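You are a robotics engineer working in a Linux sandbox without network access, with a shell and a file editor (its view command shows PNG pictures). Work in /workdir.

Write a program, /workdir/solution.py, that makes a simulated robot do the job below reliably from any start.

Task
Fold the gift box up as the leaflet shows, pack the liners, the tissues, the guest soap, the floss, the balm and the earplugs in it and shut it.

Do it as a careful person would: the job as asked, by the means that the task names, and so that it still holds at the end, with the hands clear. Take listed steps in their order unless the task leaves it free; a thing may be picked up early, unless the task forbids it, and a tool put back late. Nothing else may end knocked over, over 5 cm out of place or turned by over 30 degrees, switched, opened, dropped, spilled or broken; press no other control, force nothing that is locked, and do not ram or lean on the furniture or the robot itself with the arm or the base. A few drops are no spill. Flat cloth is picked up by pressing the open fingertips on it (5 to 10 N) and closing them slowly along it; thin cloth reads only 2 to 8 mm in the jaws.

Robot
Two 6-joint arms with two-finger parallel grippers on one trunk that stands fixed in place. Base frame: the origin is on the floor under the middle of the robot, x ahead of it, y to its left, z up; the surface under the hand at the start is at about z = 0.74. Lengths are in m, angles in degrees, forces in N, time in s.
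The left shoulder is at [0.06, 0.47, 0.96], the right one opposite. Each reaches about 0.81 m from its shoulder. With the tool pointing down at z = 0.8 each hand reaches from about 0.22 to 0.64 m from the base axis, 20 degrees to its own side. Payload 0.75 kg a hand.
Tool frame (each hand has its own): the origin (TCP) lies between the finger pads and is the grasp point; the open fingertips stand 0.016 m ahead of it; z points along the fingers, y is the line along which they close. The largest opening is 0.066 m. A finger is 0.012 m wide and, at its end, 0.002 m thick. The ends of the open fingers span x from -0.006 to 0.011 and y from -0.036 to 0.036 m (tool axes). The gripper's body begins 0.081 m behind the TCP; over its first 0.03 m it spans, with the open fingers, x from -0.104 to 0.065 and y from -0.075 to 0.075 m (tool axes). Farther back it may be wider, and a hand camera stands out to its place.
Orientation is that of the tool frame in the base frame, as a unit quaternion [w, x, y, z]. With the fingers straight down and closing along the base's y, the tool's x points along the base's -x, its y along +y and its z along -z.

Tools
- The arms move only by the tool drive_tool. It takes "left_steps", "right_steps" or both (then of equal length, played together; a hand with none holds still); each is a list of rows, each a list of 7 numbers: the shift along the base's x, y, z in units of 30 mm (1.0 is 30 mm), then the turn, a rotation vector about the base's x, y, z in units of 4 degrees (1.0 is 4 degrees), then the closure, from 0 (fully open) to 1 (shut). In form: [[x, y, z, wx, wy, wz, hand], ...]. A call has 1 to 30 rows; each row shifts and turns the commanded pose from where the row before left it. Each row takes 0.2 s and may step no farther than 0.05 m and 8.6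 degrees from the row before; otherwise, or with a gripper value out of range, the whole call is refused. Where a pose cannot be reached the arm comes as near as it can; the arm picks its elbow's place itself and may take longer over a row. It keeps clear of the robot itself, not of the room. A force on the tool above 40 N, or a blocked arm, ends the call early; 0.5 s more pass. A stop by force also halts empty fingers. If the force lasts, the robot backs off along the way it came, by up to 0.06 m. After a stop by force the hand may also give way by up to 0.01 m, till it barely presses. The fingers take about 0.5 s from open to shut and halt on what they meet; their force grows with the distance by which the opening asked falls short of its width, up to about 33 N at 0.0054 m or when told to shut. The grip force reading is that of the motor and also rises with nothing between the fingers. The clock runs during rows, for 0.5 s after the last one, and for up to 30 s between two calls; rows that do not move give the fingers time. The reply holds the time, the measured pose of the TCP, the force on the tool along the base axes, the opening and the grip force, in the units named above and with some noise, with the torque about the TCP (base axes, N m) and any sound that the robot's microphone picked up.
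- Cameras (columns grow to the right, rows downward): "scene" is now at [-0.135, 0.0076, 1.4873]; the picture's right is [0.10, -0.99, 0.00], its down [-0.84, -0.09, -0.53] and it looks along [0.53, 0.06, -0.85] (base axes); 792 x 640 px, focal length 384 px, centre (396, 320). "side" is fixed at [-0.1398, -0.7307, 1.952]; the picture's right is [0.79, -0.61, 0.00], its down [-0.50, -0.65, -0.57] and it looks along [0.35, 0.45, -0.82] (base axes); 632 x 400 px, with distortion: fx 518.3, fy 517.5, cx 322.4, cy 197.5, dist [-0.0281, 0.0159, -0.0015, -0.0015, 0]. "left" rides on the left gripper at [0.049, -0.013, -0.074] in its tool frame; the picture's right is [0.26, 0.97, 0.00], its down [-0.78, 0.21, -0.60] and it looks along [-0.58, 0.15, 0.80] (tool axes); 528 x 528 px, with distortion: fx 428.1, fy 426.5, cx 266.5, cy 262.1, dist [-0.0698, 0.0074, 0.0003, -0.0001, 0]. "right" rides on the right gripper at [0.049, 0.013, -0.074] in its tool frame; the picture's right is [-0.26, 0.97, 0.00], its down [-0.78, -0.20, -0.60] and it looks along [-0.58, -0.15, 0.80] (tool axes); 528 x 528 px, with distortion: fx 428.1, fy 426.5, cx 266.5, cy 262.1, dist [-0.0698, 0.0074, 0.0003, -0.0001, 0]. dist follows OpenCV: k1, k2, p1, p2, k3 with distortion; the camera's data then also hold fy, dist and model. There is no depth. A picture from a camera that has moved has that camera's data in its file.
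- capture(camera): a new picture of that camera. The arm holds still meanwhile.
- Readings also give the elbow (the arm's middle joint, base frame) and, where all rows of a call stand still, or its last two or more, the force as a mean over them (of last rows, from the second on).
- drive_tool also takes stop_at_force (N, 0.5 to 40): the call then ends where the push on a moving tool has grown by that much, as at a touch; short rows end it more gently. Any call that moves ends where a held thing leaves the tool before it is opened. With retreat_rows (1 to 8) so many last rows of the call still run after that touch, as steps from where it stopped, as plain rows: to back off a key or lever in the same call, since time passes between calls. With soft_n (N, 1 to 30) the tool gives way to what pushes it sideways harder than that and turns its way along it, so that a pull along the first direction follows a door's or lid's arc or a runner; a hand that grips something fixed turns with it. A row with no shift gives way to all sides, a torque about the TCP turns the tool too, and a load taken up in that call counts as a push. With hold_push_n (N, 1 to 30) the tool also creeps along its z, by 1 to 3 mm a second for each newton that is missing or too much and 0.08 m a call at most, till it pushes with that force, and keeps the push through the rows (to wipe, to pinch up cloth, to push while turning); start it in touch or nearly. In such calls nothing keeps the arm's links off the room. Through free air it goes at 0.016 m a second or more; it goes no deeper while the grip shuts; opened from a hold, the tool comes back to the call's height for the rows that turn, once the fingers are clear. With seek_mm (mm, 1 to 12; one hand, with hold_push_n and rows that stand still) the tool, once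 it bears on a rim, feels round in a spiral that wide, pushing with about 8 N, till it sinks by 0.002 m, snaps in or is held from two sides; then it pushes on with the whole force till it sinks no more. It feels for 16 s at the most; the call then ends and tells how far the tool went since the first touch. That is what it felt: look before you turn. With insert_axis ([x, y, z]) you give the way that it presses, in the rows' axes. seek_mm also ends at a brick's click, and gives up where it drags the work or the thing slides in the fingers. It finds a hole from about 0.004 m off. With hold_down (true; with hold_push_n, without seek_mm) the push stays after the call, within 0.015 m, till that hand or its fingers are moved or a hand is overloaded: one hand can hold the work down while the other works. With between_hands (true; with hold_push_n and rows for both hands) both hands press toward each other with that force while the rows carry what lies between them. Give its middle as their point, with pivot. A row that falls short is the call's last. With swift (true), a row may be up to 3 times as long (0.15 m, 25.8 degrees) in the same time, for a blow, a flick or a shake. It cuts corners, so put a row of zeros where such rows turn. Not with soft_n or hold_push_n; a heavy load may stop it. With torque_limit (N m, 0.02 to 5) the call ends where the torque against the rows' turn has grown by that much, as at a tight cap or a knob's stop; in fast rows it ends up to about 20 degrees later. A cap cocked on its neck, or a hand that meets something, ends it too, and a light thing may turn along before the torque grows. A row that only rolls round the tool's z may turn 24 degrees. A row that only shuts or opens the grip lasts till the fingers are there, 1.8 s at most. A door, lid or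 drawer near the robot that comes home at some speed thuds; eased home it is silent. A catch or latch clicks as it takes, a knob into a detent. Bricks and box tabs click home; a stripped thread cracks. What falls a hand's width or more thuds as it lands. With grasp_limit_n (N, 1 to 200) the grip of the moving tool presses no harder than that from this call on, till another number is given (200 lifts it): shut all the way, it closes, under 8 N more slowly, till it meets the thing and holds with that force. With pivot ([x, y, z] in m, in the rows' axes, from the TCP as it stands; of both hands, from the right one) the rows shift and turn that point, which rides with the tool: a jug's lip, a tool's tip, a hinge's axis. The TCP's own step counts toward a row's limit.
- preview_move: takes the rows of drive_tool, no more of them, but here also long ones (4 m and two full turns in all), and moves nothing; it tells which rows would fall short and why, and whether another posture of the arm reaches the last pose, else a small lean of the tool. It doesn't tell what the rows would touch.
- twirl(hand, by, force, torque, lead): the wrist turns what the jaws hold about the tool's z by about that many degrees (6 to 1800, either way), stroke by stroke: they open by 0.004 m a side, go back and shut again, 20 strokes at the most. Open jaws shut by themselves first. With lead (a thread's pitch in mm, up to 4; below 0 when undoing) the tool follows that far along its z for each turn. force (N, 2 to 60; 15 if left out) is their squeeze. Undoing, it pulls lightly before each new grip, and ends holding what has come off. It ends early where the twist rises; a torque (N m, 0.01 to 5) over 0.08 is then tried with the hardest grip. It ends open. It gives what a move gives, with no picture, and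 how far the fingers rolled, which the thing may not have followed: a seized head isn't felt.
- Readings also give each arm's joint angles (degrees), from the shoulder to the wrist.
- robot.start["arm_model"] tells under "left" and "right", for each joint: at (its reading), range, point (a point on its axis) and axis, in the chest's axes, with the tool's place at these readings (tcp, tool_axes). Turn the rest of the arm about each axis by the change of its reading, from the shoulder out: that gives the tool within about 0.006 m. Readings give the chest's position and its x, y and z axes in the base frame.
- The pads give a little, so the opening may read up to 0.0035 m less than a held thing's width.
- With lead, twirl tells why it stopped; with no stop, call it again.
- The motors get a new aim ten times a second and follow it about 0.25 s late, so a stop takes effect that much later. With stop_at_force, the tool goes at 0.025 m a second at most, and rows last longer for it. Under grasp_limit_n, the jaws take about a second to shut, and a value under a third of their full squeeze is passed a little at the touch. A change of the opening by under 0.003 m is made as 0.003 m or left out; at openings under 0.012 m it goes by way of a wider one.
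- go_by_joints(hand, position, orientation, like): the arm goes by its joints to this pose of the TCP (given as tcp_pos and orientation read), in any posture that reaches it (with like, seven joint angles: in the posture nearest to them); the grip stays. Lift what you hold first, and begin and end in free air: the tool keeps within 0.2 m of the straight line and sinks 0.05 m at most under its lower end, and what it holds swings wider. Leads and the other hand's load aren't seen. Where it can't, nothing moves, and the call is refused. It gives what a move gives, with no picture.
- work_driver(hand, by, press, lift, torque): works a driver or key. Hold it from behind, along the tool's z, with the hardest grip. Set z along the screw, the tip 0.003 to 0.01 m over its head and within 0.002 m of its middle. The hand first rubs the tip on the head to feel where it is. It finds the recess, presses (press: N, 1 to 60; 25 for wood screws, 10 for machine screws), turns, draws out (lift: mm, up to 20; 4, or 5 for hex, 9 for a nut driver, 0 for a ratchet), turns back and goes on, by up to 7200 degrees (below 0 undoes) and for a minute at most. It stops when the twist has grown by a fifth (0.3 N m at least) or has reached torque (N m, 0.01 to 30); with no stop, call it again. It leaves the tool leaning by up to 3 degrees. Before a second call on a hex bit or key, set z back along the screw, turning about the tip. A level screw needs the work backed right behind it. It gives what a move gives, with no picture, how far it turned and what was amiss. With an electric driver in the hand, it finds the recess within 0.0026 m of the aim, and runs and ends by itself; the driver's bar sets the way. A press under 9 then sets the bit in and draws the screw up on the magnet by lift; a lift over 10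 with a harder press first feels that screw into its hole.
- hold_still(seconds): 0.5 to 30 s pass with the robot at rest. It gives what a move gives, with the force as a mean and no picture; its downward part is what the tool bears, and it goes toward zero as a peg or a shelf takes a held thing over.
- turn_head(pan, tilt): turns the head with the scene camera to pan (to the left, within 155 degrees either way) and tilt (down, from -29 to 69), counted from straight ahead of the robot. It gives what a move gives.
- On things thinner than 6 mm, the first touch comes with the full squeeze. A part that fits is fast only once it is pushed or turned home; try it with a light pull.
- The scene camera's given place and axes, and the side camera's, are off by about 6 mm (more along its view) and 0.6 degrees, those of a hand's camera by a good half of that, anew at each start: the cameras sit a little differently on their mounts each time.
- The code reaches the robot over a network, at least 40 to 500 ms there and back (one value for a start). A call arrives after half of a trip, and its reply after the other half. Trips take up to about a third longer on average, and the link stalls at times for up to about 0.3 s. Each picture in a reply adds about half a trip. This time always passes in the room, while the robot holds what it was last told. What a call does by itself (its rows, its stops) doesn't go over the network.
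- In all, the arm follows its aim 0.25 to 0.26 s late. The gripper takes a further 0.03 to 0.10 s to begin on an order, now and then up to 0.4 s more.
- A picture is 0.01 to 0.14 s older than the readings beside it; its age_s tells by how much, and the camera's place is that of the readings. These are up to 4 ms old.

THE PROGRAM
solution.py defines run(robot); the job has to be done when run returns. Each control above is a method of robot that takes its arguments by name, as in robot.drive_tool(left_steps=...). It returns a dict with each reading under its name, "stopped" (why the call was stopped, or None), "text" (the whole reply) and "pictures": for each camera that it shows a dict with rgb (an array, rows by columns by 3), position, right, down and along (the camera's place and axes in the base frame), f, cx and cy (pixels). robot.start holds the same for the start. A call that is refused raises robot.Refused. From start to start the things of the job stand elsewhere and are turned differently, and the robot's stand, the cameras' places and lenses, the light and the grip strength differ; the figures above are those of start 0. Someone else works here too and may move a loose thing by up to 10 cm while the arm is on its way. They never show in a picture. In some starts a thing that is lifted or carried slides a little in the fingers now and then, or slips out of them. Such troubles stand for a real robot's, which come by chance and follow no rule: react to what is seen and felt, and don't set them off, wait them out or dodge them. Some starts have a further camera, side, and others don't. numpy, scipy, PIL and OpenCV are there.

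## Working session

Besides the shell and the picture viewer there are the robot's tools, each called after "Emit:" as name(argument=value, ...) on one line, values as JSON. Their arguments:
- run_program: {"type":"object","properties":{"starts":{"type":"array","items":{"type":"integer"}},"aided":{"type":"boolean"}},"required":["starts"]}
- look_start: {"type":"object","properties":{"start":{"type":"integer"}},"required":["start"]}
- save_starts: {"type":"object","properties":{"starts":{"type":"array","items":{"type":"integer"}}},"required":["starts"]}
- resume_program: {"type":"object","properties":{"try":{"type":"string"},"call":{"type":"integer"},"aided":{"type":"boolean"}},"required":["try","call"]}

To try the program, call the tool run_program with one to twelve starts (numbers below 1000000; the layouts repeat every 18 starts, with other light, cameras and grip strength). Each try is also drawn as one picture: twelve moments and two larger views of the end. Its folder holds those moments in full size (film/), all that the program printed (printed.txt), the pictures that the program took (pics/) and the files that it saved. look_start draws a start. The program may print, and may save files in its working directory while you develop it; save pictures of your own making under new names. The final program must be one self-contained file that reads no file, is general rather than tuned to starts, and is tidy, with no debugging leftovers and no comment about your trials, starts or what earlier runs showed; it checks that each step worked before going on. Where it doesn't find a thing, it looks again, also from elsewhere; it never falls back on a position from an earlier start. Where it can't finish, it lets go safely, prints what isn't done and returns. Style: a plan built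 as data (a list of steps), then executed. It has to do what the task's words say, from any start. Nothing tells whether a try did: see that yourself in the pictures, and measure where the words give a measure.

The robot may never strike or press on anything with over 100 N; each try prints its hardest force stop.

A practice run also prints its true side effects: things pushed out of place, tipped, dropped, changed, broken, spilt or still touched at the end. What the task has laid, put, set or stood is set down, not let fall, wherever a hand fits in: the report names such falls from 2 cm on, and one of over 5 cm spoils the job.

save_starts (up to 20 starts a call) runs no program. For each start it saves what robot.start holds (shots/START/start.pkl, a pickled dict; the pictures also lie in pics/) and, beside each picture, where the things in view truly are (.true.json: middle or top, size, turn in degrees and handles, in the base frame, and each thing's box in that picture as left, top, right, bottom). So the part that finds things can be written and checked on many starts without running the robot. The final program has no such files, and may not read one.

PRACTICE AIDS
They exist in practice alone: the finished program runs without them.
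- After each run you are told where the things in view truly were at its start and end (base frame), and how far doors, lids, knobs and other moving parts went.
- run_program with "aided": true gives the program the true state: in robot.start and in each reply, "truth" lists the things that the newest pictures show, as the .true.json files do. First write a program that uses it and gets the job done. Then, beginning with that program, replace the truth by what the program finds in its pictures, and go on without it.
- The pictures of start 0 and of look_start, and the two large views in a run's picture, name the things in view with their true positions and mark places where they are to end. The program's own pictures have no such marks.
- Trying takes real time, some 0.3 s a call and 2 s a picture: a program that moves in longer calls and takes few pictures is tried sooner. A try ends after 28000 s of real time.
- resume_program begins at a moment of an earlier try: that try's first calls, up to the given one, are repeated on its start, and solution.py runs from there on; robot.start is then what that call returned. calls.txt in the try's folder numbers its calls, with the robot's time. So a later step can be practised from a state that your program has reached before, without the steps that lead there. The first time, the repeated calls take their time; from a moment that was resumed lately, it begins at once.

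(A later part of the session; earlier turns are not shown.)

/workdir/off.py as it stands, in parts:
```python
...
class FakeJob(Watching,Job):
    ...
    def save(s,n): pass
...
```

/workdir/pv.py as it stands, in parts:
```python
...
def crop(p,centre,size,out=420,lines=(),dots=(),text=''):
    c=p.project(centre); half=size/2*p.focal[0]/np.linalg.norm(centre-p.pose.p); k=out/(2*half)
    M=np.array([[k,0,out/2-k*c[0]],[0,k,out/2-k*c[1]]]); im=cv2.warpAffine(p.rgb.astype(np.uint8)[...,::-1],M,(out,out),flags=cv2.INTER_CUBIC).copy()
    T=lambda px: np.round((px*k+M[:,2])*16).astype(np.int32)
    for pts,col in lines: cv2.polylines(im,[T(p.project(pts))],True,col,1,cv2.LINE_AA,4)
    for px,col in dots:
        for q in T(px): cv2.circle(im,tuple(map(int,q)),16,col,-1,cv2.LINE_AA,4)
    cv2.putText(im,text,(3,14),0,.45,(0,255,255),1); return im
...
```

Emit:
run_program(starts=[200,203,215,204])

```text
start 200: the program ran to its end; ended at 1303 s after 457 calls; force stops 0; side effects: none; picture: runs/124_start200/film.png
truly, at the start (base frame, m): gift box middle [0.41, -0.216, 0.741], turned 147.0 degrees; liners middle [0.449, 0.206, 0.757], turned -83.0 degrees; gift box inside top [0.409, -0.218, 0.743], turned 147.0 degrees; tissues middle [0.38, 0.119, 0.757], turned -79.0 degrees; guest soap middle [0.372, 0.197, 0.754], turned -87.0 degrees; floss middle [0.467, 0.051, 0.752], turned -178.0 degrees; balm middle [0.458, 0.128, 0.753], turned -163.0 degrees; earplugs middle [0.389, 0.042, 0.756], turned -81.0 degrees; gift box right side middle [0.304, -0.147, 0.741], turned to 0.0 degrees (shut 90.0, open 0.0); goods tray middle [0.419, 0.124, 0.746], turned -173.0 degrees; gift box right front ear middle [0.36, -0.061, 0.741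], turned to -0.0 degrees (shut 90.0, open 0.0); gift box right back ear middle [0.249, -0.232, 0.741], turned to 0.0 degrees (shut 90.0, open 0.0); gift box front wall middle [0.465, -0.131, 0.741], turned to -0.0 degrees (shut 90.0, open 0.0); gift box wall top middle [0.481, -0.107, 0.741], turned to -0.0 degrees (shut 90.0, open 0.0); gift box back wall middle [0.355, -0.302, 0.741], turned to -0.0 degrees (shut 90.0, open 0.0); gift box inner wall middle [0.496, -0.084, 0.741], turned to -0.0 degrees (shut 90.0, open 0.0)
truly, at the end (base frame, m): gift box middle [0.324, -0.105, 0.741], turned 179.0 degrees; liners middle [0.375, -0.124, 0.756], turned 88.0 degrees; gift box inside top [0.324, -0.107, 0.743], turned 179.0 degrees; tissues middle [0.322, -0.137, 0.756], turned -93.0 degrees; guest soap middle [0.268, -0.133, 0.753], turned -91.0 degrees; floss middle [0.321, -0.076, 0.751], turned -180.0 degrees; balm middle [0.379, -0.069, 0.752], turned 142.0 degrees; earplugs middle [0.268, -0.074, 0.755], turned 89.0 degrees; gift box left back ear middle [0.396, -0.18, 0.767], turned to 89.4 degrees (shut 90.0, open 0.0); gift box wall top middle [0.326, -0.032, 0.792], turned to 82.1 degrees (shut 90.0, open 0.0); gift box back wall middle [0.322, -0.183, 0.767], turned to 87.4 degrees (shut 90.0, open 0.0); gift box right front ear middle [0.253, -0.03, 0.767], turned to 89.6 degrees (shut 90.0, open 0.0); gift box lid middle [0.324, -0.112, 0.792], turned to 92.1 degrees (shut 90.0, open 0.0); gift box front wall middle [0.326, -0.028, 0.767], turned to 89.5 degrees (shut 90.0, open 0.0); gift box lid flap middle [0.325, -0.04, 0.772], turned to 87.5 degrees (shut 90.0, open 0.0); gift box inner wall middle [0.326, -0.035, 0.768], turned to 97.0 degrees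 (shut 90.0, open 0.0)
truly, parts that move: gift box right side turns from 90 (shut) to 0 (open) degrees: 0 at the start, -0.1 to 148.1 on the way, 89.5 at the end; gift box right front ear turns from 90 (shut) to 0 (open) degrees: -0 at the start, -27.8 to 112.1 on the way, 89.6 at the end; gift box right back ear turns from 90 (shut) to 0 (open) degrees: 0 at the start, -27.8 to 113.9 on the way, 90 at the end; gift box front wall turns from 90 (shut) to 0 (open) degrees: -0 at the start, -0.1 to 90.4 on the way, 89.5 at the end; gift box wall top turns from 90 (shut) to 0 (open) degrees: -0 at the start, -0.3 to 111 on the way, 82.1 at the end; gift box back wall turns from 90 (shut) to 0 (open) degrees: -0 at the start, -1.6 to 90.5 on the way, 87.4 at the end; gift box inner wall turns from 90 (shut) to 0 (open) degrees: -0 at the start, -0 to 111 on the way, 97 at the end; gift box lid turns from 90 (shut) to 0 (open) degrees: -0 at the start, -2 to 92.2 on the way, 92.1 at the end
The box is folded, packed and shut.

start 203: the program ran to its end; ended at 1408 s after 422 calls; force stops 0; side effects: none; picture: runs/124_start203/film.png
truly, at the start (base frame, m): gift box middle [0.36, -0.082, 0.741], turned -143.0 degrees; liners middle [0.464, 0.232, 0.757], turned 167.0 degrees; gift box inside top [0.361, -0.083, 0.743], turned -143.0 degrees; tissues middle [0.404, 0.325, 0.757], turned 171.0 degrees; guest soap middle [0.48, 0.308, 0.754], turned 163.0 degrees; floss middle [0.311, 0.266, 0.752], turned 72.0 degrees; balm middle [0.387, 0.249, 0.753], turned 87.0 degrees; earplugs middle [0.328, 0.342, 0.756], turned 169.0 degrees; gift box wall top middle [0.282, 0.023, 0.741], turned to -0.0 degrees (shut 90.0, open 0.0);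 gift box front wall middle [0.299, 0.0, 0.741], turned to -0.0 degrees (shut 90.0, open 0.0); gift box inner wall middle [0.266, 0.045, 0.741], turned to -0.0 degrees (shut 90.0, open 0.0); gift box right front ear middle [0.198, -0.075, 0.741], turned to -0.0 degrees (shut 90.0, open 0.0); gift box left front ear middle [0.4, 0.076, 0.741], turned to -0.0 degrees (shut 90.0, open 0.0); gift box right side middle [0.259, -0.157, 0.741], turned to 0.0 degrees (shut 90.0, open 0.0); gift box left side middle [0.462, -0.006, 0.741], turned to 0.0 degrees (shut 90.0, open 0.0); gift box back wall middle [0.421, -0.163, 0.741], turned to -0.0 degrees (shut 90.0, open 0.0)
truly, at the end (base frame, m): gift box middle [0.322, -0.096, 0.741], turned 178.0 degrees; liners middle [0.373, -0.119, 0.756], turned -93.0 degrees; tissues middle [0.32, -0.133, 0.756], turned 86.0 degrees; guest soap middle [0.266, -0.13, 0.753], turned 88.0 degrees; floss middle [0.321, -0.073, 0.751], turned -2.0 degrees; balm middle [0.375, -0.067, 0.752], turned -155.0 degrees; earplugs middle [0.269, -0.07, 0.755], turned -92.0 degrees; gift box left back ear middle [0.393, -0.173, 0.766], turned to 89.4 degrees (shut 90.0, open 0.0); gift box wall top middle [0.325, -0.023, 0.792], turned to 82.8 degrees (shut 90.0, open 0.0); gift box back wall middle [0.319, -0.174, 0.767], turned to 87.5 degrees (shut 90.0, open 0.0); gift box right front ear middle [0.253, -0.02, 0.767], turned to 89.6 degrees (shut 90.0, open 0.0); gift box front wall middle [0.325, -0.02, 0.767], turned to 89.5 degrees (shut 90.0, open 0.0); gift box inner wall middle [0.325, -0.027, 0.768], turned to 96.3 degrees (shut 90.0, open 0.0); gift box lid flap middle [0.325, -0.031, 0.769], turned to 86.6 degrees (shut 90.0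, open 0.0); gift box lid middle [0.322, -0.103, 0.791], turned to 93.1 degrees (shut 90.0, open 0.0); gift box left lid wing middle [0.42, -0.104, 0.772], turned to 88.0 degrees (shut 90.0, open 0.0)
truly, parts that move: gift box wall top turns from 90 (shut) to 0 (open) degrees: -0 at the start, -0.4 to 110.1 on the way, 82.8 at the end; gift box front wall turns from 90 (shut) to 0 (open) degrees: -0 at the start, -0.2 to 90.4 on the way, 89.5 at the end; gift box inner wall turns from 90 (shut) to 0 (open) degrees: -0 at the start, -0 to 110.2 on the way, 96.3 at the end; gift box right front ear turns from 90 (shut) to 0 (open) degrees: -0 at the start, -27.3 to 118.6 on the way, 89.6 at the end; gift box left front ear turns from 90 (shut) to 0 (open) degrees: -0 at the start, -68.9 to 105.4 on the way, 89.6 at the end; gift box right side turns from 90 (shut) to 0 (open) degrees: 0 at the start, -0.1 to 147.5 on the way, 90 at the end; gift box left side turns from 90 (shut) to 0 (open) degrees: 0 at the start, 0 to 159.6 on the way, 90 at the end; gift box back wall turns from 90 (shut) to 0 (open) degrees: -0 at the start, -1.6 to 90.5 on the way, 87.5 at the end
The box is folded, packed and shut.

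start 215: the program ran to its end; ended at 1211 s after 437 calls; force stops 0; side effects: none; picture: runs/124_start215/film.png
truly, at the start (base frame, m): gift box middle [0.446, -0.28, 0.741], turned 175.0 degrees; liners middle [0.338, 0.1, 0.757], turned 21.0 degrees; gift box inside top [0.446, -0.281, 0.743], turned 175.0 degrees; tissues middle [0.439, 0.056, 0.757], turned 25.0 degrees; guest soap middle [0.366, 0.028, 0.754], turned 17.0 degrees; floss middle [0.484, 0.156, 0.752], turned -74.0 degrees; balm middle [0.411, 0.128, 0.753], turned -59.0 degrees; earplugs middle [0.512, 0.084, 0.756], turned 23.0 degrees; gift box right front ear middle [0.328, -0.167, 0.741], turned to -0.0 degrees (shut 90.0, open 0.0); goods tray middle [0.425, 0.092, 0.746], turned -69.0 degrees; gift box right side middle [0.32, -0.269, 0.741], turned to 0.0 degrees (shut 90.0, open 0.0); gift box front wall middle [0.454, -0.178, 0.741], turned to -0.0 degrees (shut 90.0, open 0.0); gift box wall top middle [0.457, -0.15, 0.741], turned to -0.0 degrees (shut 90.0, open 0.0); gift box inner wall middle [0.459, -0.122, 0.741], turned to -0.0 degrees (shut 90.0, open 0.0); gift box right back ear middle [0.311, -0.37, 0.741], turned to 0.0 degrees (shut 90.0, open 0.0); gift box back wall middle [0.437, -0.381, 0.741], turned to -0.0 degrees (shut 90.0, open 0.0)
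truly, at the end (base frame, m): gift box middle [0.32, -0.112, 0.741], turned 179.0 degrees; liners middle [0.371, -0.13, 0.756], turned 87.0 degrees; gift box inside top [0.32, -0.113, 0.743], turned 179.0 degrees; tissues middle [0.321, -0.147, 0.756], turned -93.0 degrees; guest soap middle [0.266, -0.143, 0.753], turned 89.0 degrees; floss middle [0.32, -0.088, 0.751], turned 87.0 degrees; balm middle [0.376, -0.076, 0.752], turned -101.0 degrees; earplugs middle [0.264, -0.085, 0.755], turned -91.0 degrees; gift box wall top middle [0.322, -0.038, 0.792], turned to 83.2 degrees (shut 90.0, open 0.0); gift box left back ear middle [0.392, -0.187, 0.767], turned to 89.4 degrees (shut 90.0, open 0.0); gift box right front ear middle [0.25, -0.036, 0.767], turned to 89.6 degrees (shut 90.0, open 0.0); gift box back wall middle [0.319, -0.189, 0.767], turned to 87.4 degrees (shut 90.0, open 0.0); gift box front wall middle [0.322, -0.035, 0.767], turned to 89.5 degrees (shut 90.0, open 0.0); gift box lid flap middle [0.322, -0.046, 0.773], turned to 87.7 degrees (shut 90.0, open 0.0); gift box inner wall middle [0.322, -0.042, 0.768], turned to 95.9 degrees (shut 90.0, open 0.0); gift box lid middle [0.32, -0.119, 0.792], turned to 91.9 degrees (shut 90.0, open 0.0)
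truly, parts that move: gift box right front ear turns from 90 (shut) to 0 (open) degrees: -0 at the start, -56.6 to 104.6 on the way, 89.6 at the end; gift box right side turns from 90 (shut) to 0 (open) degrees: 0 at the start, -0.1 to 155.7 on the way, 90 at the end; gift box front wall turns from 90 (shut) to 0 (open) degrees: -0 at the start, -0.1 to 90.4 on the way, 89.5 at the end; gift box wall top turns from 90 (shut) to 0 (open) degrees: -0 at the start, -0.3 to 118.3 on the way, 83.2 at the end; gift box inner wall turns from 90 (shut) to 0 (open) degrees: -0 at the start, -0 to 109.8 on the way, 95.9 at the end; gift box right back ear turns from 90 (shut) to 0 (open) degrees: 0 at the start, -56.9 to 108.5 on the way, 89.8 at the end; gift box back wall turns from 90 (shut) to 0 (open) degrees: -0 at the start, -1.6 to 90.5 on the way, 87.4 at the end; gift box right lid wing turns from 90 (shut) to 0 (open) degrees: 0 at the start, 0 to 100.2 on the way, 88.1 at the end
The box is folded, packed and shut.

start 204: the program ran to its end; ended at 1222 s after 444 calls; force stops 0; side effects: none; picture: runs/124_start204/film.png
truly, at the start (base frame, m): gift box middle [0.397, -0.096, 0.741], turned -159.0 degrees; liners middle [0.52, 0.298, 0.757], turned -101.0 degrees; gift box inside top [0.398, -0.097, 0.743], turned -159.0 degrees; tissues middle [0.43, 0.235, 0.757], turned -97.0 degrees; guest soap middle [0.444, 0.312, 0.754], turned -105.0 degrees; floss middle [0.492, 0.144, 0.752], turned 164.0 degrees; balm middle [0.506, 0.221, 0.753], turned 179.0 degrees; earplugs middle [0.415, 0.158, 0.756], turned -99.0 degrees; goods tray middle [0.468, 0.228, 0.746], turned 169.0 degrees; gift box right front ear middle [0.243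, -0.044, 0.741], turned to -0.0 degrees (shut 90.0, open 0.0); gift box right side middle [0.278, -0.14, 0.741], turned to 0.0 degrees (shut 90.0, open 0.0); gift box front wall middle [0.361, 0.0, 0.741], turned to -0.0 degrees (shut 90.0, open 0.0); gift box wall top middle [0.351, 0.026, 0.741], turned to -0.0 degrees (shut 90.0, open 0.0); gift box inner wall middle [0.342, 0.052, 0.741], turned to -0.0 degrees (shut 90.0, open 0.0); gift box right back ear middle [0.314, -0.235, 0.741], turned to 0.0 degrees (shut 90.0, open 0.0); gift box back wall middle [0.433, -0.191, 0.741], turned to -0.0 degrees (shut 90.0, open 0.0)
truly, at the end (base frame, m): gift box middle [0.319, -0.093, 0.741], turned -179.0 degrees; liners middle [0.372, -0.112, 0.756], turned 90.0 degrees; gift box inside top [0.319, -0.095, 0.743], turned -179.0 degrees; tissues middle [0.32, -0.123, 0.756], turned -93.0 degrees; guest soap middle [0.264, -0.128, 0.753], turned 91.0 degrees; floss middle [0.315, -0.069, 0.751], turned 90.0 degrees; balm middle [0.37, -0.053, 0.752], turned -65.0 degrees; earplugs middle [0.26, -0.068, 0.755], turned 91.0 degrees; gift box wall top middle [0.318, -0.02, 0.792], turned to 82.9 degrees (shut 90.0, open 0.0); gift box left back ear middle [0.394, -0.165, 0.766], turned to 89.4 degrees (shut 90.0, open 0.0); gift box right front ear middle [0.246, -0.021, 0.767], turned to 89.6 degrees (shut 90.0, open 0.0); gift box back wall middle [0.321, -0.171, 0.767], turned to 87.4 degrees (shut 90.0, open 0.0); gift box front wall middle [0.318, -0.016, 0.767], turned to 89.5 degrees (shut 90.0, open 0.0); gift box lid flap middle [0.318, -0.028, 0.773], turned to 87.8 degrees (shut 90.0, open 0.0); gift box inner wall middle [0.318, -0.023, 0.768], turned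 to 96.2 degrees (shut 90.0, open 0.0); gift box lid middle [0.319, -0.1, 0.792], turned to 91.8 degrees (shut 90.0, open 0.0)
truly, parts that move: gift box right front ear turns from 90 (shut) to 0 (open) degrees: -0 at the start, -28.9 to 106.1 on the way, 89.6 at the end; gift box right side turns from 90 (shut) to 0 (open) degrees: 0 at the start, -0.1 to 148.5 on the way, 89.4 at the end; gift box front wall turns from 90 (shut) to 0 (open) degrees: -0 at the start, -0.1 to 90.5 on the way, 89.5 at the end; gift box wall top turns from 90 (shut) to 0 (open) degrees: -0 at the start, -0.3 to 114.5 on the way, 82.9 at the end; gift box inner wall turns from 90 (shut) to 0 (open) degrees: -0 at the start, -0.1 to 109.9 on the way, 96.2 at the end; gift box right back ear turns from 90 (shut) to 0 (open) degrees: 0 at the start, -29.4 to 111.7 on the way, 90 at the end; gift box back wall turns from 90 (shut) to 0 (open) degrees: -0 at the start, -1.6 to 90.5 on the way, 87.4 at the end; gift box right lid wing turns from 90 (shut) to 0 (open) degrees: 0 at the start, 0 to 100.9 on the way, 88.1 at the end
fold the far wing in: an arm was stopped: left hand out of reach, approached as far as the arm can: row 10 (row 10: joint 2 at its end (1 is at the shoulder); short by 0.008 m and 1.0 degrees)
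The box is folded, packed and shut.
```

```bash
cd /workdir; for s in 200 203 215 204; do echo "== $s"; cat runs/124_start$s/printed.txt; done
```

```text
== 200
The box is folded, packed and shut.
== 203
The box is folded, packed and shut.
== 215
The box is folded, packed and shut.
== 204
fold the far wing in: an arm was stopped: left hand out of reach, approached as far as the arm can: row 10 (row 10: joint 2 at its end (1 is at the shoulder); short by 0.008 m and 1.0 degrees)
The box is folded, packed and shut.
```

View /workdir/runs/124_start203/film.png

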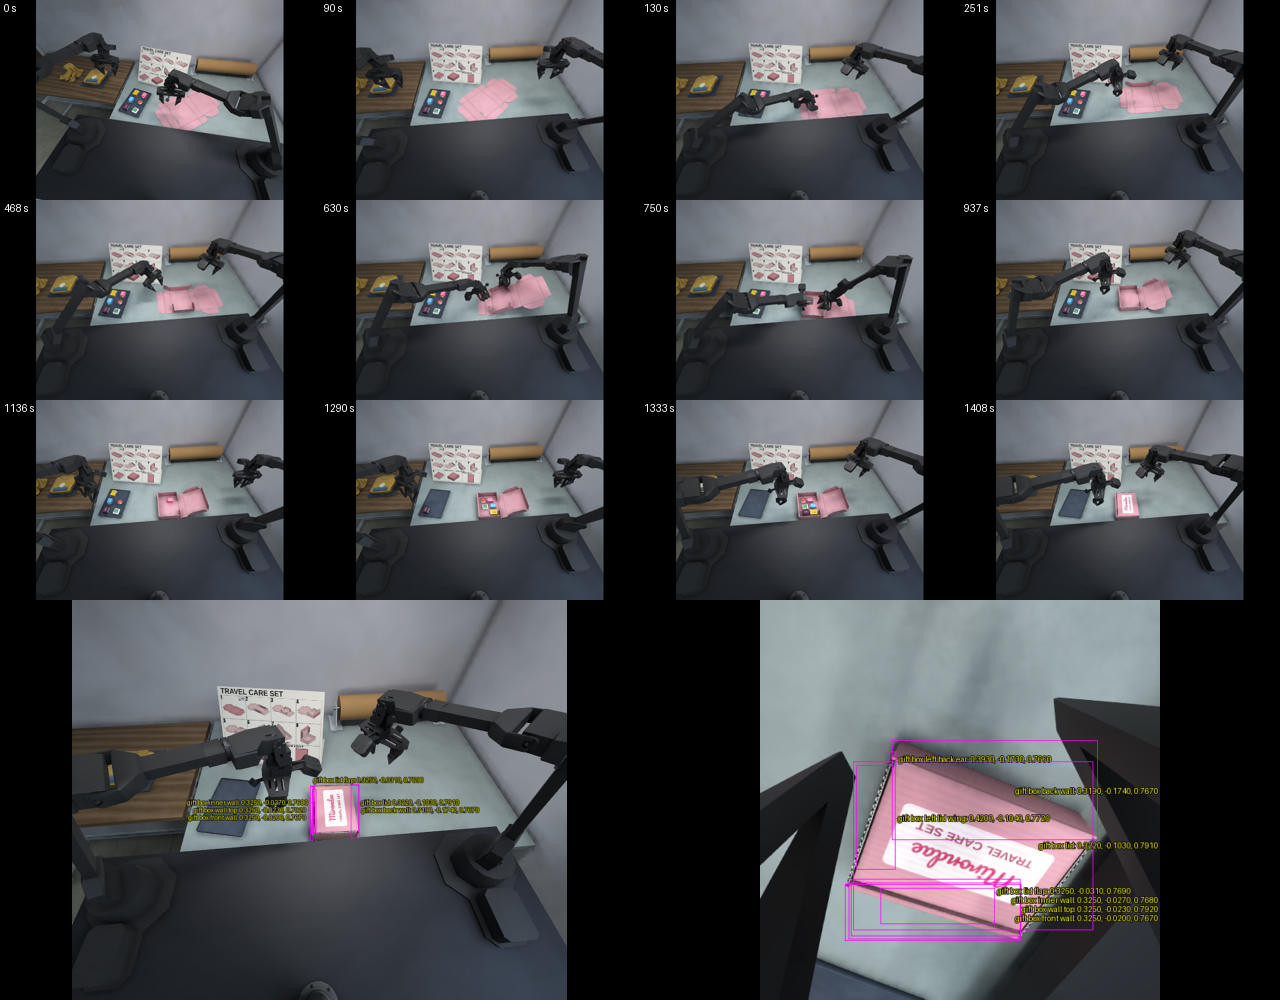

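View /workdir/runs/124_start204/film.png

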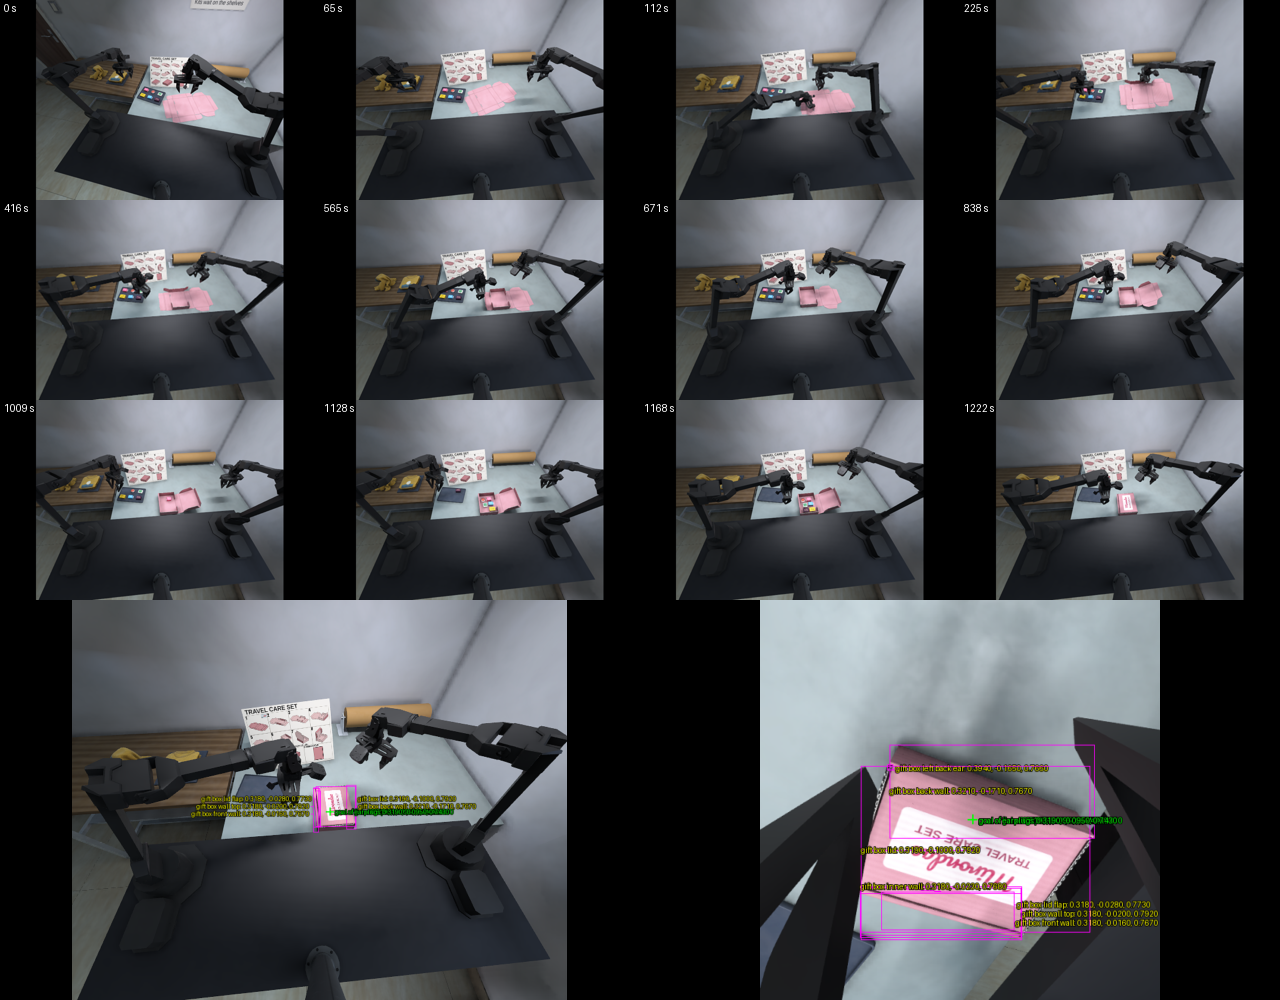

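```bash
cd /workdir; for s in 200 203 215 204; do d=runs/124_start$s; echo $s $(stat -c %y $d/film.png | cut -c12-19) first $(ls -tr $d/pics | head -1 | xargs -I{} stat -c %y $d/pics/{} | cut -c12-19) last $(ls -t $d/pics | head -1 | xargs -I{} stat -c %y $d/pics/{} | cut -c12-19) $(ls $d/pics/*.png | wc -l); done; for d in runs/123_*; do echo $d $(stat -c %y $d/film.png | cut -c12-19); done; nproc; uptime; python3 -c "
from PIL import Image
a=[Image.open(f'runs/124_start{s}/film.png').crop((0,400,1280,1000)) for s in (200,215)]
o=Image.new('RGB',(1280,1200)); o.paste(a[0],(0,0)); o.paste(a[1],(0,600)); o.save('/tmp/ends_C.png')"; cmp solution.py /tmp/solution_C.py
```

```text
200 00:00:00 first 00:00:00 last 00:00:00 136
203 00:00:00 first 00:00:00 last 00:00:00 128
215 00:00:00 first 00:00:00 last 00:00:00 131
204 00:00:00 first 00:00:00 last 00:00:00 134
runs/123_start211 00:00:00
runs/123_start214 00:00:00
runs/123_start225 00:00:00
runs/123_start231 00:00:00
2
 13:20:38 up 22:16,  0 users,  load average: 0.01, 0.13, 0.15
```

View /tmp/ends_C.png

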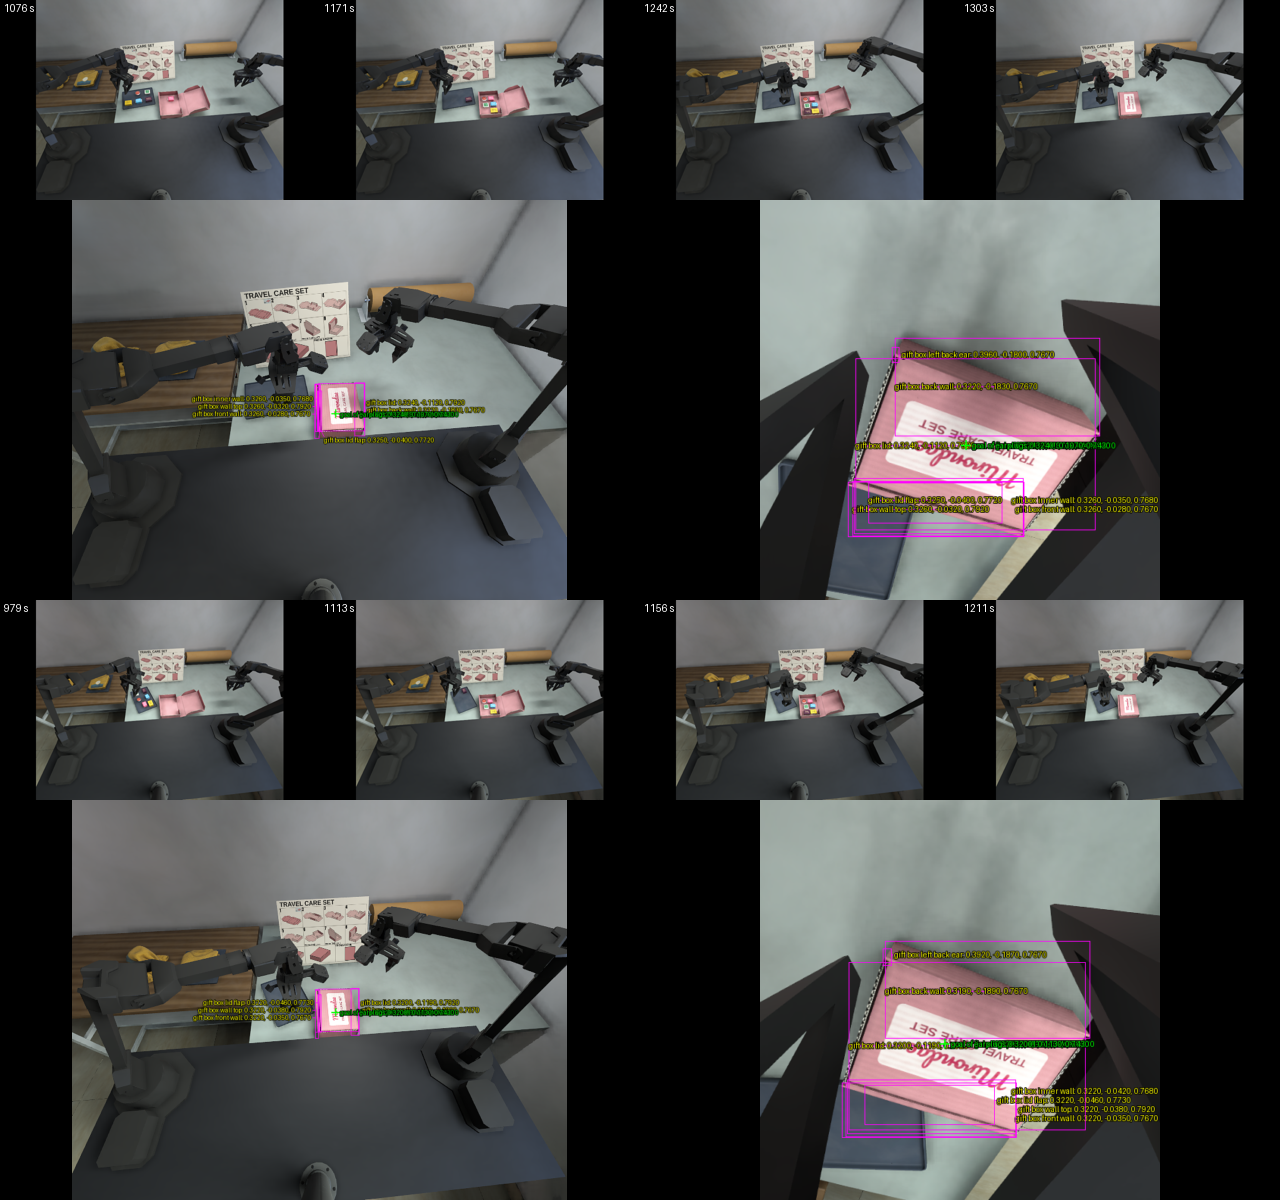

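Emit:
run_program(starts=[206,198,201])

```text
start 206: the program ran to its end; ended at 79 s after 68 calls; force stops 0; side effects: none; picture: runs/125_start206/film.png
truly, at the start (base frame, m): gift box middle [0.451, -0.179, 0.741], turned 150.0 degrees; liners middle [0.371, 0.245, 0.757], turned 3.0 degrees; gift box inside top [0.45, -0.18, 0.743], turned 150.0 degrees; tissues middle [0.453, 0.171, 0.757], turned 7.0 degrees; guest soap middle [0.374, 0.167, 0.754], turned -1.0 degrees; floss middle [0.527, 0.252, 0.752], turned -92.0 degrees; balm middle [0.449, 0.248, 0.753], turned -77.0 degrees; earplugs middle [0.53, 0.174, 0.756], turned 5.0 degrees; gift box right side middle [0.341, -0.115, 0.741], turned to 0.0 degrees (shut 90.0, open 0.0); goods tray middle [0.45, 0.209, 0.746], turned -87.0 degrees; gift box right front ear middle [0.393, -0.026, 0.741], turned to -0.0 degrees (shut 90.0, open 0.0); gift box right back ear middle [0.29, -0.202, 0.741], turned to 0.0 degrees (shut 90.0, open 0.0); gift box front wall middle [0.502, -0.091, 0.741], turned to -0.0 degrees (shut 90.0, open 0.0); gift box wall top middle [0.516, -0.066, 0.741], turned to -0.0 degrees (shut 90.0, open 0.0); gift box inner wall middle [0.531, -0.042, 0.741], turned to -0.0 degrees (shut 90.0, open 0.0); gift box back wall middle [0.399, -0.267, 0.741], turned to -0.0 degrees (shut 90.0, open 0.0)
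truly, at the end (base frame, m): gift box middle [0.451, -0.179, 0.741], turned 150.0 degrees; liners middle [0.371, 0.245, 0.757], turned 3.0 degrees; gift box inside top [0.45, -0.18, 0.743], turned 150.0 degrees; tissues middle [0.453, 0.171, 0.757], turned 7.0 degrees; guest soap middle [0.374, 0.167, 0.754], turned -1.0 degrees; floss middle [0.527, 0.252, 0.752], turned -92.0 degrees; balm middle [0.449, 0.248, 0.753], turned -77.0 degrees; earplugs middle [0.53, 0.174, 0.756], turned 5.0 degrees; gift box lid flap middle [0.304, -0.429, 0.741], turned to 0.0 degrees (shut 90.0, open 0.0); gift box lid middle [0.35, -0.35, 0.741], turned to -0.0 degrees (shut 90.0, open 0.0); gift box left lid wing middle [0.449, -0.411, 0.741], turned to 0.0 degrees (shut 90.0, open 0.0); gift box right lid wing middle [0.249, -0.294, 0.741], turned to 0.0 degrees (shut 90.0, open 0.0); gift box back wall middle [0.399, -0.267, 0.741], turned to -0.0 degrees (shut 90.0, open 0.0); gift box left back ear middle [0.509, -0.33, 0.741], turned to 0.0 degrees (shut 90.0, open 0.0); gift box right back ear middle [0.29, -0.202, 0.741], turned to 0.0 degrees (shut 90.0, open 0.0); goods tray middle [0.45, 0.209, 0.746], turned -87.0 degrees
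truly, parts that move: gift box right side turns from 90 (shut) to 0 (open) degrees: 0 at the start, 0 to 0 on the way, 0 at the end; gift box right front ear turns from 90 (shut) to 0 (open) degrees: -0 at the start, -0 to -0 on the way, -0 at the end; gift box right back ear turns from 90 (shut) to 0 (open) degrees: 0 at the start, 0 to 0 on the way, 0 at the end; gift box front wall turns from 90 (shut) to 0 (open) degrees: -0 at the start, -0 to -0 on the way, -0 at the end; gift box wall top turns from 90 (shut) to 0 (open) degrees: -0 at the start, -0 to -0 on the way, -0 at the end; gift box inner wall turns from 90 (shut) to 0 (open) degrees: -0 at the start, -0 to -0 on the way, -0 at the end; gift box back wall turns from 90 (shut) to 0 (open) degrees: -0 at the start, -0 to -0 on the way, -0 at the end; gift box lid flap turns from 90 (shut) to 0 (open) degrees: 0 at the start, 0 to 0 on the way, 0 at the end
find the box and the tray: the flat box is not to be seen
find the box and the tray: the flat box is not to be seen
find the box and the tray: the flat box is not to be seen
find the box and the tray: the flat box is not to be seen
Not done: find the box and the tray; lift the far side off the table; fold the far side up; lift the near side off the table; fold the near side up; fold the near back ear in; fold the near front ear in; fold the far back ear in; fold the far front ear in; bend the front wall up; fold the wall top over; stand the front wall up and turn the inner wall down; press the inner wall down till its tabs click; bend the back wall up; fold the far wing in; fold the near wing in; fold the flap in; pack the liners; pack the tissues; pack the guest soap; pack the floss; pack the balm; pack the earplugs; lower the lid, wings and flap inside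; press the lid shut

start 198: the program ran to its end; ended at 1281 s after 463 calls; force stops 0; side effects: none; picture: runs/125_start198/film.png
truly, at the start (base frame, m): gift box middle [0.419, -0.243, 0.741], turned 168.0 degrees; liners middle [0.346, 0.209, 0.757], turned -12.0 degrees; gift box inside top [0.418, -0.245, 0.743], turned 168.0 degrees; tissues middle [0.406, 0.116, 0.757], turned -8.0 degrees; guest soap middle [0.329, 0.133, 0.754], turned -16.0 degrees; floss middle [0.498, 0.176, 0.752], turned -107.0 degrees; balm middle [0.422, 0.192, 0.753], turned -92.0 degrees; earplugs middle [0.482, 0.1, 0.756], turned -10.0 degrees; gift box front wall middle [0.44, -0.144, 0.741], turned to -0.0 degrees (shut 90.0, open 0.0); gift box right front ear middle [0.317, -0.116, 0.741], turned to -0.0 degrees (shut 90.0, open 0.0); gift box right side middle [0.295, -0.217, 0.741], turned to 0.0 degrees (shut 90.0, open 0.0); gift box wall top middle [0.446, -0.116, 0.741], turned to -0.0 degrees (shut 90.0, open 0.0); gift box inner wall middle [0.452, -0.089, 0.741], turned to -0.0 degrees (shut 90.0, open 0.0); goods tray middle [0.414, 0.154, 0.746], turned -102.0 degrees; gift box back wall middle [0.397, -0.343, 0.741], turned to -0.0 degrees (shut 90.0, open 0.0); gift box right back ear middle [0.273, -0.316, 0.741], turned to 0.0 degrees (shut 90.0, open 0.0)
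truly, at the end (base frame, m): gift box middle [0.322, -0.095, 0.741], turned 179.0 degrees; liners middle [0.376, -0.116, 0.756], turned 94.0 degrees; gift box inside top [0.322, -0.097, 0.743], turned 179.0 degrees; tissues middle [0.322, -0.125, 0.756], turned -92.0 degrees; guest soap middle [0.27, -0.126, 0.753], turned -89.0 degrees; floss middle [0.32, -0.071, 0.751], turned 179.0 degrees; balm middle [0.376, -0.06, 0.752], turned -138.0 degrees; earplugs middle [0.264, -0.07, 0.755], turned 89.0 degrees; gift box wall top middle [0.324, -0.021, 0.792], turned to 83.5 degrees (shut 90.0, open 0.0); gift box left back ear middle [0.394, -0.17, 0.767], turned to 89.4 degrees (shut 90.0, open 0.0); gift box right front ear middle [0.251, -0.02, 0.767], turned to 89.6 degrees (shut 90.0, open 0.0); gift box back wall middle [0.32, -0.173, 0.767], turned to 87.5 degrees (shut 90.0, open 0.0); gift box front wall middle [0.324, -0.018, 0.767], turned to 89.5 degrees (shut 90.0, open 0.0); gift box lid flap middle [0.324, -0.03, 0.771], turned to 87.1 degrees (shut 90.0, open 0.0); gift box inner wall middle [0.324, -0.025, 0.768], turned to 95.7 degrees (shut 90.0, open 0.0); gift box lid middle [0.322, -0.102, 0.791], turned to 92.5 degrees (shut 90.0, open 0.0)
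truly, parts that move: gift box front wall turns from 90 (shut) to 0 (open) degrees: -0 at the start, -0.3 to 90.3 on the way, 89.5 at the end; gift box right front ear turns from 90 (shut) to 0 (open) degrees: -0 at the start, -28.1 to 114.1 on the way, 89.6 at the end; gift box right side turns from 90 (shut) to 0 (open) degrees: 0 at the start, -0.1 to 148.3 on the way, 89.7 at the end; gift box wall top turns from 90 (shut) to 0 (open) degrees: -0 at the start, -0.4 to 114.6 on the way, 83.5 at the end; gift box inner wall turns from 90 (shut) to 0 (open) degrees: -0 at the start, -0 to 109.8 on the way, 95.7 at the end; gift box back wall turns from 90 (shut) to 0 (open) degrees: -0 at the start, -1.6 to 90.5 on the way, 87.5 at the end; gift box right back ear turns from 90 (shut) to 0 (open) degrees: 0 at the start, -28.5 to 110.3 on the way, 90 at the end; gift box lid turns from 90 (shut) to 0 (open) degrees: 0 at the start, -2 to 92.9 on the way, 92.5 at the end
Not done: press the lid shut

start 201: the program ran to its end; ended at 1272 s after 450 calls; force stops 0; side effects: none; picture: runs/125_start201/film.png
truly, at the start (base frame, m): gift box middle [0.428, -0.247, 0.741], turned -175.0 degrees; liners middle [0.352, 0.158, 0.757], turned -13.0 degrees; gift box inside top [0.428, -0.249, 0.743], turned -175.0 degrees; tissues middle [0.411, 0.065, 0.757], turned -9.0 degrees; guest soap middle [0.335, 0.082, 0.754], turned -17.0 degrees; floss middle [0.504, 0.124, 0.752], turned -108.0 degrees; balm middle [0.428, 0.141, 0.753], turned -93.0 degrees; earplugs middle [0.487, 0.048, 0.756], turned -11.0 degrees; gift box wall top middle [0.418, -0.117, 0.741], turned to -0.0 degrees (shut 90.0, open 0.0); gift box front wall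 middle [0.42, -0.145, 0.741], turned to -0.0 degrees (shut 90.0, open 0.0); gift box inner wall middle [0.415, -0.089, 0.741], turned to -0.0 degrees (shut 90.0, open 0.0); gift box right front ear middle [0.294, -0.155, 0.741], turned to -0.0 degrees (shut 90.0, open 0.0); gift box left front ear middle [0.546, -0.134, 0.741], turned to -0.0 degrees (shut 90.0, open 0.0); gift box right side middle [0.302, -0.257, 0.741], turned to 0.0 degrees (shut 90.0, open 0.0); gift box left side middle [0.555, -0.237, 0.741], turned to 0.0 degrees (shut 90.0, open 0.0); goods tray middle [0.419, 0.103, 0.746], turned -103.0 degrees
truly, at the end (base frame, m): gift box middle [0.316, -0.094, 0.741], turned 179.0 degrees; liners middle [0.368, -0.116, 0.756], turned 87.0 degrees; gift box inside top [0.316, -0.095, 0.743], turned 179.0 degrees; tissues middle [0.315, -0.125, 0.756], turned -95.0 degrees; guest soap middle [0.259, -0.125, 0.753], turned -92.0 degrees; floss middle [0.313, -0.071, 0.751], turned 178.0 degrees; balm middle [0.37, -0.058, 0.752], turned 32.0 degrees; earplugs middle [0.257, -0.069, 0.755], turned -92.0 degrees; gift box wall top middle [0.318, -0.02, 0.792], turned to 83.6 degrees (shut 90.0, open 0.0); gift box left back ear middle [0.388, -0.169, 0.767], turned to 89.4 degrees (shut 90.0, open 0.0); gift box right front ear middle [0.245, -0.018, 0.767], turned to 89.6 degrees (shut 90.0, open 0.0); gift box back wall middle [0.314, -0.171, 0.767], turned to 87.5 degrees (shut 90.0, open 0.0); gift box front wall middle [0.318, -0.017, 0.767], turned to 89.5 degrees (shut 90.0, open 0.0); gift box lid flap middle [0.318, -0.028, 0.77], turned to 86.9 degrees (shut 90.0, open 0.0); gift box inner wall middle [0.318, -0.024, 0.768], turned to 95.5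 degrees (shut 90.0, open 0.0); gift box lid middle [0.316, -0.101, 0.791], turned to 92.8 degrees (shut 90.0, open 0.0)
truly, parts that move: gift box wall top turns from 90 (shut) to 0 (open) degrees: -0 at the start, -0.4 to 117 on the way, 83.6 at the end; gift box front wall turns from 90 (shut) to 0 (open) degrees: -0 at the start, -0.1 to 90.5 on the way, 89.5 at the end; gift box inner wall turns from 90 (shut) to 0 (open) degrees: -0 at the start, -0 to 110.2 on the way, 95.5 at the end; gift box right front ear turns from 90 (shut) to 0 (open) degrees: -0 at the start, -27.8 to 112 on the way, 89.6 at the end; gift box left front ear turns from 90 (shut) to 0 (open) degrees: -0 at the start, -70.3 to 103.6 on the way, 89.6 at the end; gift box right side turns from 90 (shut) to 0 (open) degrees: 0 at the start, -0.1 to 148.1 on the way, 89.6 at the end; gift box left side turns from 90 (shut) to 0 (open) degrees: 0 at the start, 0 to 160.1 on the way, 89.8 at the end; gift box right lid wing turns from 90 (shut) to 0 (open) degrees: 0 at the start, 0 to 100 on the way, 89.5 at the end
The box is folded, packed and shut.
```

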